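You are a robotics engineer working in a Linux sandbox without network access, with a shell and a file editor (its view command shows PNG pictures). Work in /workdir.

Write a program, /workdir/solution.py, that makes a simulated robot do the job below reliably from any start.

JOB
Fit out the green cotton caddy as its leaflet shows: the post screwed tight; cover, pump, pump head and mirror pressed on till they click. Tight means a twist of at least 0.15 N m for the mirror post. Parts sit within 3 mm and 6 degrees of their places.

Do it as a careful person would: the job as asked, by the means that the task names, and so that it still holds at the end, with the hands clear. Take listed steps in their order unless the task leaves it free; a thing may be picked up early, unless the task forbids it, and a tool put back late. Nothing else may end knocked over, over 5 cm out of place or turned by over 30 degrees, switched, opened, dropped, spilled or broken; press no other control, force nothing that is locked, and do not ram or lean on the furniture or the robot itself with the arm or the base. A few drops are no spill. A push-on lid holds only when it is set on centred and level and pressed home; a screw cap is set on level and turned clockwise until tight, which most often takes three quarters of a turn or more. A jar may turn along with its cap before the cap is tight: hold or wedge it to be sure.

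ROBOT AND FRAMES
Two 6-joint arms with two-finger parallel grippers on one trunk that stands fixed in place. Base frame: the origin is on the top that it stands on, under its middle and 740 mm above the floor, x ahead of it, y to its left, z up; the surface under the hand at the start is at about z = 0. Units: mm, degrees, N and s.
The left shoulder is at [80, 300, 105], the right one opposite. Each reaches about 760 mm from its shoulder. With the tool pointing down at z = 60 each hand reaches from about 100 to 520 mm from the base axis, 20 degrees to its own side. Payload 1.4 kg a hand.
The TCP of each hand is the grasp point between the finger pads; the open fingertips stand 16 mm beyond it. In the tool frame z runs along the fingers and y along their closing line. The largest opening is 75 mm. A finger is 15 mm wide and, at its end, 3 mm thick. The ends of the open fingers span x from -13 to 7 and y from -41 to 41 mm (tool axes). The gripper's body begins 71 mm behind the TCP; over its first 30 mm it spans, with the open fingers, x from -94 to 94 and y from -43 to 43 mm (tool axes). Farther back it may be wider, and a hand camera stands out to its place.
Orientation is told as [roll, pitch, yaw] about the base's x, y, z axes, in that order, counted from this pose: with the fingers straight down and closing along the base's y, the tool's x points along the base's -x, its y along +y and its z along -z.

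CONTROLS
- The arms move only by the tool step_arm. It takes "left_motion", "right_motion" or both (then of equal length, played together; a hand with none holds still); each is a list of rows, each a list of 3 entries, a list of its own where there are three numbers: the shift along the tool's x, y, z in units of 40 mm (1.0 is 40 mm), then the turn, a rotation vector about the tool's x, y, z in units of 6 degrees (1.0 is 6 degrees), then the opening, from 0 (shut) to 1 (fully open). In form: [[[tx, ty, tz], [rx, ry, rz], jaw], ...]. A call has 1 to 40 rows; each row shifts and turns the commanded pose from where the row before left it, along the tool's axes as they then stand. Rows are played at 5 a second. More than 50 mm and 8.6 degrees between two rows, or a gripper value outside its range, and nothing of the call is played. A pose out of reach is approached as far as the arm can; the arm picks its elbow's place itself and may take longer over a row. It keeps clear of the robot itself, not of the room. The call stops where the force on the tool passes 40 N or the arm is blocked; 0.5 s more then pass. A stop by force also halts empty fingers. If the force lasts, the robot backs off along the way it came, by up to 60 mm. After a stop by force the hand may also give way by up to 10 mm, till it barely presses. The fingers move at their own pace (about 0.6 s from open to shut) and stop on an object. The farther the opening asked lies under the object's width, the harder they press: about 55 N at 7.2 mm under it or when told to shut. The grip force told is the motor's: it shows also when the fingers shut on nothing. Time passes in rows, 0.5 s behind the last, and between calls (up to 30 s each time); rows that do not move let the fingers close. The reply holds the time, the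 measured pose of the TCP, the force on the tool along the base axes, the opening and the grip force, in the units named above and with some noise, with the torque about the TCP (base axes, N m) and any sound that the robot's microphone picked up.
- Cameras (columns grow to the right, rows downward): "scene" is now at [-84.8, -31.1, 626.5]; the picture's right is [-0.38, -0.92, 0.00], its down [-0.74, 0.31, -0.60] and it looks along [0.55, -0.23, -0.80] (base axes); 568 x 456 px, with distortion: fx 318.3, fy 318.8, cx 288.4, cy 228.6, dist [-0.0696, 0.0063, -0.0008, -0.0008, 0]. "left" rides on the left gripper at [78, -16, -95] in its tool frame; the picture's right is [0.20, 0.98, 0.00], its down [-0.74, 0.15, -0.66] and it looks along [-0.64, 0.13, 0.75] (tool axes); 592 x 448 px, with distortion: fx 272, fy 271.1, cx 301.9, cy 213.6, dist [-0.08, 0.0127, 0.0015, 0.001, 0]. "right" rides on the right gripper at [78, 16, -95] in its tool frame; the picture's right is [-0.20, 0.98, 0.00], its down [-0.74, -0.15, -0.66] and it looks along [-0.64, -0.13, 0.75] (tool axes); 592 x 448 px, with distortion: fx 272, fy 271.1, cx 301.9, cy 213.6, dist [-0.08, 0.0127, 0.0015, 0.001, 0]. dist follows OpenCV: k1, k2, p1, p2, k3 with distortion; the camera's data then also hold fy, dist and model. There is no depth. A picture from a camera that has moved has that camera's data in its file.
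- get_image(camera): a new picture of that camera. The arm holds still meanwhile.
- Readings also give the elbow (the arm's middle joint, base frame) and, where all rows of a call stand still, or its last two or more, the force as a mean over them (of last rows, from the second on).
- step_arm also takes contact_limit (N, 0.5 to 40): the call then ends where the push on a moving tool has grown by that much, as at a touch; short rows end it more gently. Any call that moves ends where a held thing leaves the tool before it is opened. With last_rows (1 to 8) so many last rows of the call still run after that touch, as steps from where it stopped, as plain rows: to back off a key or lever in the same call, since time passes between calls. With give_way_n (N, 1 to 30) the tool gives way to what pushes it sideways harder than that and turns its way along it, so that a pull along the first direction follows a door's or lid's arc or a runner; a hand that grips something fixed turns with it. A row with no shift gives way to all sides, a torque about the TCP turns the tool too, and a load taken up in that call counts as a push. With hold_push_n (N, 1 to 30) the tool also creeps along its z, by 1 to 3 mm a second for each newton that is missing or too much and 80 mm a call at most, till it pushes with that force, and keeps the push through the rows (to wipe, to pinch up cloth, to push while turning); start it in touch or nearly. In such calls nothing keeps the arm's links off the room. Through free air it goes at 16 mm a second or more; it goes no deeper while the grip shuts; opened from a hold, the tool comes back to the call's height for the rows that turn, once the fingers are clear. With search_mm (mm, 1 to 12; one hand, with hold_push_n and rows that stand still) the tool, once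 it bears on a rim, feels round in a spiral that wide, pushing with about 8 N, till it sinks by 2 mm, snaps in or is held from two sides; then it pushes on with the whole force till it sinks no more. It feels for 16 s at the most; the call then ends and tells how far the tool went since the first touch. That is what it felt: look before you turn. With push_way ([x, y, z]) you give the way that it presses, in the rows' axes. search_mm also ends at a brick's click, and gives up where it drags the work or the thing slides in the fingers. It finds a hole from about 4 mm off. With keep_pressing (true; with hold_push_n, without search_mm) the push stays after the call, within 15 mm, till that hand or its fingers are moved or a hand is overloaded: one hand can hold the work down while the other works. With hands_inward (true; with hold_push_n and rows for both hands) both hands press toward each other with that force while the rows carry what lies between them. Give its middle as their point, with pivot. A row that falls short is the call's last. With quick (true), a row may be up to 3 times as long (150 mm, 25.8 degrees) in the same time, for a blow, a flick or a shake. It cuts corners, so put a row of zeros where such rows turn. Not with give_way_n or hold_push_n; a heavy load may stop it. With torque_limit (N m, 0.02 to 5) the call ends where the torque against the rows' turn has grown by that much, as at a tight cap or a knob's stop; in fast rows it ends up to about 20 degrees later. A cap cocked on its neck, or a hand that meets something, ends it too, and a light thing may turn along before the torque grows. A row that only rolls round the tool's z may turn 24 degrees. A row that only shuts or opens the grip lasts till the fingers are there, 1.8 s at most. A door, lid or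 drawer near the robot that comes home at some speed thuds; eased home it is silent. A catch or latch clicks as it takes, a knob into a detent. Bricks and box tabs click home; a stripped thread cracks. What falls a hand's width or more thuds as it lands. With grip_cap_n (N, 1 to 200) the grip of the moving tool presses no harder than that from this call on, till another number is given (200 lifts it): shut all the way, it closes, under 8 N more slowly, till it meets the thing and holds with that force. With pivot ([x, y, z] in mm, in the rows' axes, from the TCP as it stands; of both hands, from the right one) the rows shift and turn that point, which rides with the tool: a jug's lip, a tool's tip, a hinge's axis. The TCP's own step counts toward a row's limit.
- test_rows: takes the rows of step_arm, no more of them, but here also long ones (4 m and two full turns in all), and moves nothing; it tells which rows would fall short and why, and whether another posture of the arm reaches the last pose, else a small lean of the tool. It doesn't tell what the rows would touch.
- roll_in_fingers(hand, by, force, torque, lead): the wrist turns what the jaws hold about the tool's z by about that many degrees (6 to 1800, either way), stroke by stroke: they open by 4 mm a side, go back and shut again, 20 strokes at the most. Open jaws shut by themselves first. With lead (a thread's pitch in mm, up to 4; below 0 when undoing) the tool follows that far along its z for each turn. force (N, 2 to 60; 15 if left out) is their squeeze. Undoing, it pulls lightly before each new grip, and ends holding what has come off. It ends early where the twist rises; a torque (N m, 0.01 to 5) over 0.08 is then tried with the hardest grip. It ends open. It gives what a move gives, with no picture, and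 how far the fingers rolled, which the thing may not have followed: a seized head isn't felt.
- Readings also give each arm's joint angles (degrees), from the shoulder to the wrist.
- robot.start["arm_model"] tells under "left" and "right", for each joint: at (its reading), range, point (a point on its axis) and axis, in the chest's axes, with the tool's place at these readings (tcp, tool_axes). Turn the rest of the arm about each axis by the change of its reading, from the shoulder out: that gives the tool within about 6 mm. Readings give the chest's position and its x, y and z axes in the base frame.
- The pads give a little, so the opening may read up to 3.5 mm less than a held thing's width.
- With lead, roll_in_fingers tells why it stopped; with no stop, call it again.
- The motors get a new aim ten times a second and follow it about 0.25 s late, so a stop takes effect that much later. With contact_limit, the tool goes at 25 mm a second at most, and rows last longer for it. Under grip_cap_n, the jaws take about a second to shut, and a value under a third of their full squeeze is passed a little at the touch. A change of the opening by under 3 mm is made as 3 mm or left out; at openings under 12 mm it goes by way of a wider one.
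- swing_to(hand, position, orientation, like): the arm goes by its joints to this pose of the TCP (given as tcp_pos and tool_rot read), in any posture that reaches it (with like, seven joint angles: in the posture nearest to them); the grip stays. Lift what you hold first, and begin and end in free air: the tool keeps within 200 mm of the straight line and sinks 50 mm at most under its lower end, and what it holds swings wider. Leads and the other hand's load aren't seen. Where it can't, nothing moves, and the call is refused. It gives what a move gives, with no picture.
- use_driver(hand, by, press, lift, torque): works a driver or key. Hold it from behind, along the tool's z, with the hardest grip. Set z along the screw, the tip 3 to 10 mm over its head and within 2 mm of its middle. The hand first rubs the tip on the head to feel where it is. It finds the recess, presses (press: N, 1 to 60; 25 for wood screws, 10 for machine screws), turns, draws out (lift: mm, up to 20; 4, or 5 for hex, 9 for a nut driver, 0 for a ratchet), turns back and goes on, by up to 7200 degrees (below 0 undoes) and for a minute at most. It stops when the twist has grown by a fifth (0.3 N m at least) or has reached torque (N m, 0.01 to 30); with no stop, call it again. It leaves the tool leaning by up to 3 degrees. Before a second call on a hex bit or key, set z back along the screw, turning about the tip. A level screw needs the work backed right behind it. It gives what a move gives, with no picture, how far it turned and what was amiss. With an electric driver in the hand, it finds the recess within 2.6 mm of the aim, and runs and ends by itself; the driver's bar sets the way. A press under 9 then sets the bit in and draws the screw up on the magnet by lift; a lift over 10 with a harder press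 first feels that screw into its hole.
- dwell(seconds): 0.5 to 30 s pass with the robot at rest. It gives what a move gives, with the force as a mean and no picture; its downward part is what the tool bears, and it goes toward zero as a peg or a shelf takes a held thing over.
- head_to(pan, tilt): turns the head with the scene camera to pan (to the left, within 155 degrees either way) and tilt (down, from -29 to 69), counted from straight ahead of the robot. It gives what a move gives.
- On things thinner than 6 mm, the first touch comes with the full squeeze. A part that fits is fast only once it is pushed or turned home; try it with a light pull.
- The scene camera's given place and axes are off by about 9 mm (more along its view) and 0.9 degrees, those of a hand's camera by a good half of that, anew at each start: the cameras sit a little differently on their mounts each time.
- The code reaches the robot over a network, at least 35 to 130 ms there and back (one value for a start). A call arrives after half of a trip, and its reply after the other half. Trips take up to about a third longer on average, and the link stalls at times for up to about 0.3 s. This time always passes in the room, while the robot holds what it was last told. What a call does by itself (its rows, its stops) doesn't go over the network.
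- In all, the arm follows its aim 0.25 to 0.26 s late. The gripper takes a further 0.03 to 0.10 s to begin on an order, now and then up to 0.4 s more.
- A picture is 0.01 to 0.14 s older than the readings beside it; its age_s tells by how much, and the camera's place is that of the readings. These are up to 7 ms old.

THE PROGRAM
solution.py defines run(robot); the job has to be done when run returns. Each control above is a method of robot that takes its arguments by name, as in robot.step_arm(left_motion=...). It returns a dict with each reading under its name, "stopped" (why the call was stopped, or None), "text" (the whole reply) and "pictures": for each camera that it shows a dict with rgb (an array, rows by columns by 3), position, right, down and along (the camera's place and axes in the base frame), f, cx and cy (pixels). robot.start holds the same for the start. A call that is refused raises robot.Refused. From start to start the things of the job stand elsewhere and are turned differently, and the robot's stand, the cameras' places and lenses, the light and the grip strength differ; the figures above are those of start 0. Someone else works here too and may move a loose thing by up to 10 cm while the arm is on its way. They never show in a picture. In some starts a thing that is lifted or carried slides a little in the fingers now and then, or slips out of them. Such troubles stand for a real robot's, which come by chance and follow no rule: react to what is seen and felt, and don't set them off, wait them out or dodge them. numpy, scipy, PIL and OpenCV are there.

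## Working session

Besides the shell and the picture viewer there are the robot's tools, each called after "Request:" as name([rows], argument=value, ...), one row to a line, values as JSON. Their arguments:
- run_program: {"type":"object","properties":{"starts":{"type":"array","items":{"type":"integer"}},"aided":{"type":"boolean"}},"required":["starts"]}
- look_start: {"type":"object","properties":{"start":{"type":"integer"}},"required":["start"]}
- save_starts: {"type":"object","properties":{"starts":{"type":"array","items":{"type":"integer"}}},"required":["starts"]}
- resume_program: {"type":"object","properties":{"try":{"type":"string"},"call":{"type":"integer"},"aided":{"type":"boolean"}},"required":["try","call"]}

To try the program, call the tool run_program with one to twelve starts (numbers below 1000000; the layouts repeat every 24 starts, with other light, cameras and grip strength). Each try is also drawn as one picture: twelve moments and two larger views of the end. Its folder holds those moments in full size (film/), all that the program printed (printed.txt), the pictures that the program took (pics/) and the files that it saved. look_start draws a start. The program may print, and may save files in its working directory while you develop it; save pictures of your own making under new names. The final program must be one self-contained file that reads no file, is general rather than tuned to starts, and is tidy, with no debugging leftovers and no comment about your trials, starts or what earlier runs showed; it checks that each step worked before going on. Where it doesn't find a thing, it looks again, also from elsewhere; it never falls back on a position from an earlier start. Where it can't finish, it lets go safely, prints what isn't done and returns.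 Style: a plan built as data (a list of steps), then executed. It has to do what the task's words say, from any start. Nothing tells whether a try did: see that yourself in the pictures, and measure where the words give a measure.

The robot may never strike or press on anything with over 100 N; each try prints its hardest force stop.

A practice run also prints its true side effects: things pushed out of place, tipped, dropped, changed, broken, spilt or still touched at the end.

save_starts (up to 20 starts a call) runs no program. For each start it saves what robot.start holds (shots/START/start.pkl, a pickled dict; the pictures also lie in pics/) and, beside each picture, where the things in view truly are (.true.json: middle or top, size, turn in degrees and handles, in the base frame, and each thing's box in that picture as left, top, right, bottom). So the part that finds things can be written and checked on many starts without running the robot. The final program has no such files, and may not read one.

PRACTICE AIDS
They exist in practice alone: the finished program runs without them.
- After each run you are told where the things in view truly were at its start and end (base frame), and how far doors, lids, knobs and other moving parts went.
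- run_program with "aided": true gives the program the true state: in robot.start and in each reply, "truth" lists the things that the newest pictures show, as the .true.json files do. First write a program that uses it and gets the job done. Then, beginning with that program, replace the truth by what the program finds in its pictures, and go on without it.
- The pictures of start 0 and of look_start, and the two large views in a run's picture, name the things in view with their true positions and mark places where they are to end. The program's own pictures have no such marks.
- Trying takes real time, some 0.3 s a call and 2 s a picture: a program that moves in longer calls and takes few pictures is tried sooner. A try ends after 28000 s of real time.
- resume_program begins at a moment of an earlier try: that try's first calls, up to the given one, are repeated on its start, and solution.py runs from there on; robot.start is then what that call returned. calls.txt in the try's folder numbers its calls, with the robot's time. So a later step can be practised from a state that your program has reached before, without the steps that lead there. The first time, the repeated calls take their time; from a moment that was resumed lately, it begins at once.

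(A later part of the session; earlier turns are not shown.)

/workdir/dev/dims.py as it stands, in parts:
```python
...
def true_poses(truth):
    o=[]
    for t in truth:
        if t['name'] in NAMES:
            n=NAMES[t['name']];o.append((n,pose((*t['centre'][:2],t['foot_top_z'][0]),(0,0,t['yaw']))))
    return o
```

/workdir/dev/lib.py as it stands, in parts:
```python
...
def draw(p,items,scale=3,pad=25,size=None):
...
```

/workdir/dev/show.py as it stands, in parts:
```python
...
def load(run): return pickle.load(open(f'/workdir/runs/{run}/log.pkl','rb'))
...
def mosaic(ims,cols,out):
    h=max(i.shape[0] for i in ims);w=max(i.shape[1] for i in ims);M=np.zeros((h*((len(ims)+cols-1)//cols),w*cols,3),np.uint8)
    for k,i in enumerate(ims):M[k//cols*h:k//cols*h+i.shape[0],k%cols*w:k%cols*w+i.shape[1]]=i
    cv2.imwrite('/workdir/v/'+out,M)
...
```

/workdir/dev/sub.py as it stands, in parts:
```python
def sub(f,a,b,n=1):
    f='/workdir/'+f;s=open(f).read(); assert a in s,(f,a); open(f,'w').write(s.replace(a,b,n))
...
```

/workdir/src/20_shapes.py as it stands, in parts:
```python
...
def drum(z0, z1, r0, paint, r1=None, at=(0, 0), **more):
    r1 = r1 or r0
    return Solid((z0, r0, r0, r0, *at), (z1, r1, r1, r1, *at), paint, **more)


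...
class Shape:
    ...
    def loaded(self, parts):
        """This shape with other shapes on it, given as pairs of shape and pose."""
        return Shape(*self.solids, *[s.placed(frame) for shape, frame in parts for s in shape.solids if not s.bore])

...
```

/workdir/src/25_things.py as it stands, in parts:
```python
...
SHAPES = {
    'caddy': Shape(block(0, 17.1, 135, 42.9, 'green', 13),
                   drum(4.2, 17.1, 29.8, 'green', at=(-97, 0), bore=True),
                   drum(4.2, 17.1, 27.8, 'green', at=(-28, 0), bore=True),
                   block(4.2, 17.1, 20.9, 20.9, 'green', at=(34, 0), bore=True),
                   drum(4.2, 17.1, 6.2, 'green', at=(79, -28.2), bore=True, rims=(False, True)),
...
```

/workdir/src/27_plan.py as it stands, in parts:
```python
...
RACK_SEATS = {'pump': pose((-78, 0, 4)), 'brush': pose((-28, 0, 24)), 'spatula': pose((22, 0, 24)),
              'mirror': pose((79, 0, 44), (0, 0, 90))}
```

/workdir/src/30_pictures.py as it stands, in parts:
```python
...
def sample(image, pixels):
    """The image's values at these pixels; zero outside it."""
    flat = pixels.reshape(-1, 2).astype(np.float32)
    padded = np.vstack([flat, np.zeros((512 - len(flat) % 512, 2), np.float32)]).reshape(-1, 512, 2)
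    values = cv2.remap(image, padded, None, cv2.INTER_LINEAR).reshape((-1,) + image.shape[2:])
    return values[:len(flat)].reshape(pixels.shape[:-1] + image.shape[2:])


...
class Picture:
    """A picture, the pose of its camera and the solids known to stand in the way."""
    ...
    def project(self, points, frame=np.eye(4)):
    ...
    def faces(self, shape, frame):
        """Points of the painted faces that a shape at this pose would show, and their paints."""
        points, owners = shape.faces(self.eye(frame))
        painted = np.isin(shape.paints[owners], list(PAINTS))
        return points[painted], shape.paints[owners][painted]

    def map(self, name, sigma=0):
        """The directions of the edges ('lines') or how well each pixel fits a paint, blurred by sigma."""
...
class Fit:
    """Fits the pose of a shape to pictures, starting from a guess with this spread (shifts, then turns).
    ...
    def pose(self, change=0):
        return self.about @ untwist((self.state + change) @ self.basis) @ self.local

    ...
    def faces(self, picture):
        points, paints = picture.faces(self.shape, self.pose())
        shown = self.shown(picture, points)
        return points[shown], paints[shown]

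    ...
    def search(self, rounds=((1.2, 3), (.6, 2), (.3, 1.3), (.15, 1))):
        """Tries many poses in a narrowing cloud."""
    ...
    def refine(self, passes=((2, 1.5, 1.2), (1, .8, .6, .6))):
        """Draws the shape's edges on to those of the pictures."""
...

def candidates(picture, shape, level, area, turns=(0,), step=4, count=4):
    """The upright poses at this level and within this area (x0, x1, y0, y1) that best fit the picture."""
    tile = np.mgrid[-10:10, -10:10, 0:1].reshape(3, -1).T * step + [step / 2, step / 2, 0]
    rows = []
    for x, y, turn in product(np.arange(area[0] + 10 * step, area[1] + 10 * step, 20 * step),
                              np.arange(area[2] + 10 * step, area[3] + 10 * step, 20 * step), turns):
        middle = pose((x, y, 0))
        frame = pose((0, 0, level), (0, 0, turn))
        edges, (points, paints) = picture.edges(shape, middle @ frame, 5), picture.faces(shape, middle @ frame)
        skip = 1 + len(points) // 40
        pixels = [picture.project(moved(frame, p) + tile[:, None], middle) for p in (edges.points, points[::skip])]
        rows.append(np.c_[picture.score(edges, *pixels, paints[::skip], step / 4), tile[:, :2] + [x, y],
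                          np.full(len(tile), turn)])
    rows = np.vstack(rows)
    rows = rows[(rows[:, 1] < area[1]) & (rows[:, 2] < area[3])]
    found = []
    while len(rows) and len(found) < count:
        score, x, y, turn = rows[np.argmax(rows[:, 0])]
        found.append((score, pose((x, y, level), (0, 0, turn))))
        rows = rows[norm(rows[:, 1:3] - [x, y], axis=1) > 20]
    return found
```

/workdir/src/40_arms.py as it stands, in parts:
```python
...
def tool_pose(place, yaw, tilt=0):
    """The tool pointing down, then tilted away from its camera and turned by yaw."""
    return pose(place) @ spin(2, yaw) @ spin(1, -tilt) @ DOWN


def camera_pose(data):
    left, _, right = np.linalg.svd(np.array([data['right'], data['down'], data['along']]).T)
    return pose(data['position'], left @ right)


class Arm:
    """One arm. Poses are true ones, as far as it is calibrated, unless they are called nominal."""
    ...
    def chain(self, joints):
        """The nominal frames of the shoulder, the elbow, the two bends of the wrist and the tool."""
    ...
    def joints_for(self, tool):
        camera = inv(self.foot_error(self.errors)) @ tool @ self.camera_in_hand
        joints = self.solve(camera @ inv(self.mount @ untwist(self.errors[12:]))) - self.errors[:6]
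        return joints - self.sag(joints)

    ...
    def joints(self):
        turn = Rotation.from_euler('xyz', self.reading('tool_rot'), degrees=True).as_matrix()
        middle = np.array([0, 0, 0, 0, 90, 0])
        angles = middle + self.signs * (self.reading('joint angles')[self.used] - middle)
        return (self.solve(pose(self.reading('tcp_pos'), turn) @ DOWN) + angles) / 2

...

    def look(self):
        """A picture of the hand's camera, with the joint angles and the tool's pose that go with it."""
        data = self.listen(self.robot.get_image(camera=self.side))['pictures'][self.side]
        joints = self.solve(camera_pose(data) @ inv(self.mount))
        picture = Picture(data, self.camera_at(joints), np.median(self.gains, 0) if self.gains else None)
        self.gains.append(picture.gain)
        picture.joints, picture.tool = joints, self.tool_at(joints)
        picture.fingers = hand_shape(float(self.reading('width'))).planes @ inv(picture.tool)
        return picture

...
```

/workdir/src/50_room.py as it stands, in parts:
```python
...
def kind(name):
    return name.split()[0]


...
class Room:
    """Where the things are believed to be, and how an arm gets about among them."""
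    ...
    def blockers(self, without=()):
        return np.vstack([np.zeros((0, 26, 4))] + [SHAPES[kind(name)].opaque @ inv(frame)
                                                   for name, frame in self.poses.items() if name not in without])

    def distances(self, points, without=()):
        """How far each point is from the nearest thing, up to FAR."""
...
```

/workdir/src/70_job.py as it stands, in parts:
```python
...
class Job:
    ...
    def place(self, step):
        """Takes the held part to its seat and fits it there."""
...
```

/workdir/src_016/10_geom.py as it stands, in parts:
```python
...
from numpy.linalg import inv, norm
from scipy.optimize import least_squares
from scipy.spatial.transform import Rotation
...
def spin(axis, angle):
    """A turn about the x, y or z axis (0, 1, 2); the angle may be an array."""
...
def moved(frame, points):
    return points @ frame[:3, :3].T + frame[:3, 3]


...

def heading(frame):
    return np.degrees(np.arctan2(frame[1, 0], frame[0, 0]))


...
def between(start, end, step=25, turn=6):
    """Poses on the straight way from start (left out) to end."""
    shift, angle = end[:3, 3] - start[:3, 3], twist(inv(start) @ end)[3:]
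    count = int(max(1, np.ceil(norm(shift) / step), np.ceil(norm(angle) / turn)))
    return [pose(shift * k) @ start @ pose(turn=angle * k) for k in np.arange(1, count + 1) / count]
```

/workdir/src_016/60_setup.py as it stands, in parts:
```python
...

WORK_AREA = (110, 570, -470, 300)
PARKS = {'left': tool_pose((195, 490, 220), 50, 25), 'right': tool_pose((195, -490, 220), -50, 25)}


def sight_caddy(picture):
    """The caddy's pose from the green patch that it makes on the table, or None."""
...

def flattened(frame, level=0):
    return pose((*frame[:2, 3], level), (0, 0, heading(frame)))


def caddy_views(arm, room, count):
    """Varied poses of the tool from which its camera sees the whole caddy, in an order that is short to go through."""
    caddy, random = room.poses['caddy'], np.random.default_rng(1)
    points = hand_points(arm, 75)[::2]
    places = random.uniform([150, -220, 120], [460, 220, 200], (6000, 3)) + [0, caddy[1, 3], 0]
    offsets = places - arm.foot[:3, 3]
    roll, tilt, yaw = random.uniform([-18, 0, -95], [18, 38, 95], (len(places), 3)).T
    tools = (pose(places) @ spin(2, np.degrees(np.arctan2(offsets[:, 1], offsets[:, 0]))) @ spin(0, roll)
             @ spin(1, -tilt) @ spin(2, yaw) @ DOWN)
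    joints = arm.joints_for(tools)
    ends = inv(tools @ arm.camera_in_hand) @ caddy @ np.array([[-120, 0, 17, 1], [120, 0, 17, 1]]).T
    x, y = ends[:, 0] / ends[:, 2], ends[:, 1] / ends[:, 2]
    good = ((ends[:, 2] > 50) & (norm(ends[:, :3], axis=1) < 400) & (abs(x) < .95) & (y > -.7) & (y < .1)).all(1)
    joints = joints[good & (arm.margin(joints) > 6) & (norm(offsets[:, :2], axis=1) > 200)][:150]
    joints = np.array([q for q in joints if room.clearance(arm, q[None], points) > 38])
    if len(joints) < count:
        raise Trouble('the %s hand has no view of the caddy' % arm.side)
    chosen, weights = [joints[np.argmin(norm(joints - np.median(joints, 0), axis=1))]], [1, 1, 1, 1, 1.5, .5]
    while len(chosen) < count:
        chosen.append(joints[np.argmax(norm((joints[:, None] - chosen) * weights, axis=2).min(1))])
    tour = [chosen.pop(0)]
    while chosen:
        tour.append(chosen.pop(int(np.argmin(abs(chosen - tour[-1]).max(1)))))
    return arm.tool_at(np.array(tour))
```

```bash
cd /workdir; cat > /tmp/e.py <<'E'
exec(open('/workdir/dev/sub.py').read())
sub('src/10_geom.py',"from scipy.optimize import least_squares","from scipy.optimize import least_squares, linear_sum_assignment")
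sub('src/10_geom.py',"def heading(frame):","""def flattened(frame, level=0):
    return pose((*frame[:2, 3], level), (0, 0, heading(frame)))


def apart(a, b):
    \"\"\"The level distance between two poses.\"\"\"
    return norm((a - b)[:2, 3])


def heading(frame):""")
between('src/60_setup.py',"WORK_AREA =","def caddy_views","""PARKS = {'left': tool_pose((195, 490, 220), 50, 25), 'right': tool_pose((195, -490, 220), -50, 25)}


""")
between('src/30_pictures.py',"def candidates(",None,"")
s=open('/workdir/src/30_pictures.py').read().rstrip()+'\n';open('/workdir/src/30_pictures.py','w').write(s)
sub('src/40_arms.py','''    def look(self):''','''    def planes(self):
        """The arm's links as they stand, to mind what they hide in a picture."""
        (shoulder, elbow, wrist, _, tool), (_, upper, fore, _) = self.chain(self.joints()), self.lengths
        links = ((self.foot, -105, 25, 50), (shoulder, 0, upper + 35, 40), (elbow, 0, fore, 35), (wrist, 0, 90, 35),
                 (tool @ pose((-44, 0, 0)), -150, -60, 55))
        return np.array([drum(z0, z1, radius, 'black', frame=frame).planes for frame, z0, z1, radius in links])

    def look(self):''')
E
python /tmp/e.py; cat > src/58_search.py <<'E'


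# ---------------------------------------------------------------- finding things

WORK_AREA = (100, 620, -520, 360)
Sighting = namedtuple('Sighting', 'merit pose')


def sightings(picture, shape, turns=(0,), step=4, count=6):
    """The likeliest upright poses of a shape on the table, best first."""
    (x0, x1, y0, y1), size = WORK_AREA, 20 * step
    tile = np.mgrid[-10:10, -10:10, 0:1].reshape(3, -1).T * step + [step / 2, step / 2, 0]
    rows = []
    for x, y, turn in product(np.arange(x0, x1, size) + size / 2, np.arange(y0, y1, size) + size / 2, turns):
        middle, frame = pose((x, y, 0)), spin(2, turn)
        edges = picture.edges(shape, middle @ frame, 5 + shape.radius / 20)
        points, paints = picture.faces(shape, middle @ frame)
        skip = 1 + len(points) // 40
        pixels = [picture.project(moved(frame, p) + tile[:, None], middle) for p in (edges.points, points[::skip])]
        score = picture.score(edges, *pixels, paints[::skip], step / 4)
        rows.append(np.c_[score, tile[:, :2] + [x, y], np.full(len(tile), turn)])
    rows, found = np.vstack(rows), []
    for _ in range(count):
        score, x, y, turn = rows[np.argmax(rows[:, 0])]
        rows = rows[norm(rows[:, 1:3] - [x, y], axis=1) > 20]
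        spread = [.8 * step, .8 * step, 0, 0, 0, np.ptp(turns) / len(turns) / 2]
        match = Fit([picture], shape, pose((x, y, 0), (0, 0, turn)), spread).search().refine()
        if match.seen > .3 * len(picture.edges(shape, match.pose, 3).points):
            found.append(Sighting(score + match.edges, match.pose))
    return sorted(found, key=lambda sighting: -sighting.merit)


def sight_caddy(picture, shape):
    """The caddy's pose from the green patch that it makes on the table, or None."""
    x0, x1, y0, y1 = WORK_AREA
    spots = np.moveaxis(np.mgrid[x0 - 40:x1 - 100:2, y0:y1:2, 17:18], 0, -1)[:, :, 0]
    green = (sample(picture.map('green', 1), picture.project(spots)) > .5).astype(np.uint8)
    count, labels, stats, _ = cv2.connectedComponentsWithStats(cv2.morphologyEx(green, cv2.MORPH_CLOSE, np.ones((7, 7))))
    if count < 2:
        return None
    patch = spots[labels == 1 + np.argmax(stats[1:, cv2.CC_STAT_AREA])][:, :2]
    middle, (wide, high), angle = cv2.minAreaRect(patch.astype(np.float32))
    fits = [Fit([picture], shape, pose((*middle, 0), (0, 0, angle + 90 * (wide < high) + turn)),
                [6, 6, 8, .5, .5, 2]).search().refine() for turn in (0, 180)]
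    best = max(fits, key=lambda match: match.edges)
    return best.pose if best.edges > .45 and best.colour > .6 else None


def sight_loose(picture, room, names, mistakes):
    """The poses of these loose things, as far as they show, such that no two share a place.

    The room holds the things already found; mistakes lists the kinds and poses that a closer look has ruled out.
    """
    places, offers = [], {}
    for sort in sorted(set(map(kind, names))):
        for merit, frame in sightings(picture, SHAPES[sort], (0, 30, 60) if sort == 'bottle' else (0,)):
            free = room.distances(moved(frame, SHAPES[sort].hull[::3])).min() > -4
            if free and not any(sort == other and apart(frame, wrong) < 15 for other, wrong in mistakes):
                if not any(apart(frame, place) < 30 for place in places):
                    places.append(frame)
                number = np.argmin([apart(frame, place) for place in places])
                offers.setdefault((sort, number), Sighting(merit, frame))
    merits = np.array([[offers.get((kind(name), number), [0])[0] for number in range(len(places))] for name in names])
    pairs = zip(*linear_sum_assignment(np.maximum(merits, 1.25), maximize=True))
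    return {names[k]: offers[kind(names[k]), number] for k, number in pairs if merits[k, number] > 1.25}
E
cat > dev/d2.py <<'E'
from show import *
import json
S=pickle.load(open('/workdir/dev/scenes.pkl','rb'))
class R:pass
LOOSE=['dish','post','pot','bottle','tube','pads 1','pads 2','bundle','cover','head','lid','cup']
def one(st,d,tr,parked):
    r=R();r.start=pickle.load(open(f'/workdir/shots/{st}/start.pkl','rb'));arms=[Arm(r,s) for s in('left','right')]
    if parked:
        for a in arms:a.joints=lambda a=a:a.joints_for(PARKS[a.side])
    t=time.time();p=Picture(d,camera_pose(d));p.blockers=np.vstack([a.planes() for a in arms]);C=sight_caddy(p,SHAPES['caddy']);p.camera=flattened(C)@inv(C)@p.camera;tp=true_poses(tr)
    E=flattened(C)@inv(dict(tp)['caddy']);tp=[(n,E@T) for n,T in tp];room=Room();room.poses['caddy']=flattened(C)
    lf=sightings(p,SHAPES['leaflet'],np.arange(-12,13,6),10,2);room.poses['leaflet']=lf[0].pose;t1=time.time()
    rk=sightings(p,SHAPES['rack'].loaded([(SHAPES[n],T) for n,T in RACK_SEATS.items()]),np.arange(-36,37,8),6,3);room.poses['rack']=rk[0].pose;t2=time.time()
    for n,T in RACK_SEATS.items():room.poses[n]=rk[0].pose@T
    p.blockers=np.vstack([p.blockers,room.blockers()])
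    F=sight_loose(p,room,LOOSE,[])
    for n,s in F.items():room.poses[n]=s.pose
    err=lambda n:min([apart(room.poses[n],T) for k,T in tp if k==kind(n)],default=-1)
    print('%2d'%st,'lf',[round(s.merit,2) for s in lf],'rk',[round(s.merit,2) for s in rk],' '.join('%.0f'%err(n) for n in RACK_SEATS),'|',' '.join('%s %.0f:%.1f'%(n[:3],err(n),F[n].merit) if n in F else n+' NONE' for n in LOOSE),'t %.0f %.0f %.0f'%(t1-t,t2-t1,time.time()-t2),flush=True)
    p.blockers=p.blockers[:10]
    return draw(p,[(SHAPES[kind(n)],T) for n,T in room.poses.items()],2,10,760)
if __name__=='__main__':
    if sys.argv[1]=='p':ims=[one(*s,True) for s in S]
    else:ims=[one(i,pickle.load(open(f'/workdir/shots/{i}/start.pkl','rb'))['pictures']['scene'],json.load(open(f'/workdir/shots/{i}/pics/000_scene.true.json'))['things'],False) for i in map(int,sys.argv[1:])]
    mosaic(ims[:4],2,'s.png')
E
cd dev; python d2.py p | sed 's/np.float64//g'
```

```text
 0 lf [(1.99), (1.64)] rk [(1.41), (0.96), (0.66)] 2 3 3 3 | dis 2:2.1 pos 2:1.8 pot 3:1.7 bot 4:1.9 tub 2:1.8 pad 2:2.5 pad 2:2.4 bun 2:1.6 cov 2:1.7 hea 2:2.1 lid 1:2.0 cup -1:1.9 t 1 17 18
 1 lf [(2.0), (1.93)] rk [(1.4), (0.81), (0.65)] 6 6 5 6 | dis 4:2.0 pos 2:1.6 pot 3:1.6 bot 1:1.9 tub 8:1.7 pad 2:2.4 pad 2:2.4 bun 2:1.5 cov 4:2.0 hea 5:1.9 lid 3:1.5 cup -1:1.8 t 1 17 18
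 2 lf [(2.2), (1.88)] rk [(1.45), (0.93), (0.58)] 3 3 3 4 | dis 1:2.1 pos 1:1.8 pot 1:1.6 bot 4:1.6 tub 1:1.6 pad 1:2.5 pad 2:2.4 bun 2:2.0 cov 3:2.1 hea 1:2.2 lid 1:2.0 cup -1:1.9 t 1 10 10
 3 lf [(1.88), (1.72)] rk [(1.51), (0.95), (0.56)] 6 6 6 5 | dis 3:2.1 pos 3:1.6 pot 6:1.8 bot 10:1.8 tub 2:1.7 pad 3:2.5 pad 5:2.3 bun 4:1.6 cov 4:1.7 hea 5:2.1 lid 4:2.0 cup -1:1.8 t 1 9 14
 4 lf [(1.94), (1.75)] rk [(1.32), (0.69), (0.57)] 3 2 2 2 | dis 1:2.1 pos 1:1.8 pot 3:1.6 bot 3:1.9 tub 3:1.6 pad 2:2.5 pad 2:2.4 bun 1:1.9 cov 1:2.2 hea 2:2.0 lid 0:1.7 cup -1:1.9 t 1 16 13
 5 lf [(1.88), (1.66)] rk [(1.52), (1.02), (1.0)] 5 6 7 7 | dis 2:2.1 pos 1:1.7 pot 4:1.6 bot 4:1.9 tub 5:2.0 pad 3:2.5 pad 3:2.4 bun 1:1.8 cov 2:2.1 hea 5:2.1 lid 3:2.0 cup -1:1.9 t 1 10 9
10 lf [(1.95), (1.77)] rk [(1.39), (0.88), (0.7)] 4 4 5 6 | dis 2:2.1 pos 2:1.8 pot 4:1.8 bot 4:1.9 tub 2:1.8 pad 3:2.4 pad 2:2.3 bun 2:2.0 cov 4:1.8 hea 4:2.2 lid 2:2.0 cup -1:2.0 t 1 9 9
11 lf [(2.01), (1.7)] rk [(1.42), (0.96), (0.68)] 2 2 2 2 | dis 3:2.1 pos 1:1.8 pot 2:1.8 bot 4:1.9 tub 2:1.7 pad 3:2.3 pad 4:2.4 bun 3:1.7 cov 2:2.1 hea 3:2.0 lid 2:1.9 cup -1:1.9 t 1 18 10
 6 lf [(1.88), (1.63)] rk [(1.48), (0.98), (0.92)] 3 3 3 3 | dis 1:2.1 pos 2:1.8 pot 1:1.8 bot 4:1.9 tub 4:1.6 pad 1:2.5 pad 3:2.4 bun 4:1.8 cov 2:2.1 hea 2:2.2 lid 2:1.7 cup -1:1.9 t 1 10 10
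 7 lf [(1.84), (1.54)] rk [(1.24), (0.89), (0.58)] 1 1 1 1 | dis 1:2.1 pos 1:1.7 pot 2:1.7 bot 4:1.9 tub 1:1.7 pad 3:2.4 pad 2:2.4 bun 7:1.5 cov 3:1.8 hea 2:2.1 lid 3:1.9 cup -1:1.9 t 1 15 16
 9 lf [(2.03), (1.72)] rk [(1.35), (0.69), (0.69)] 5 4 4 4 | dis 2:2.1 pos 1:1.8 pot 4:1.7 bot 3:1.8 tub 1:1.6 pad 2:2.5 pad 2:2.5 bun 1:1.6 cov 2:1.7 hea 2:2.1 lid 1:1.8 cup -1:1.8 t 1 16 17
```

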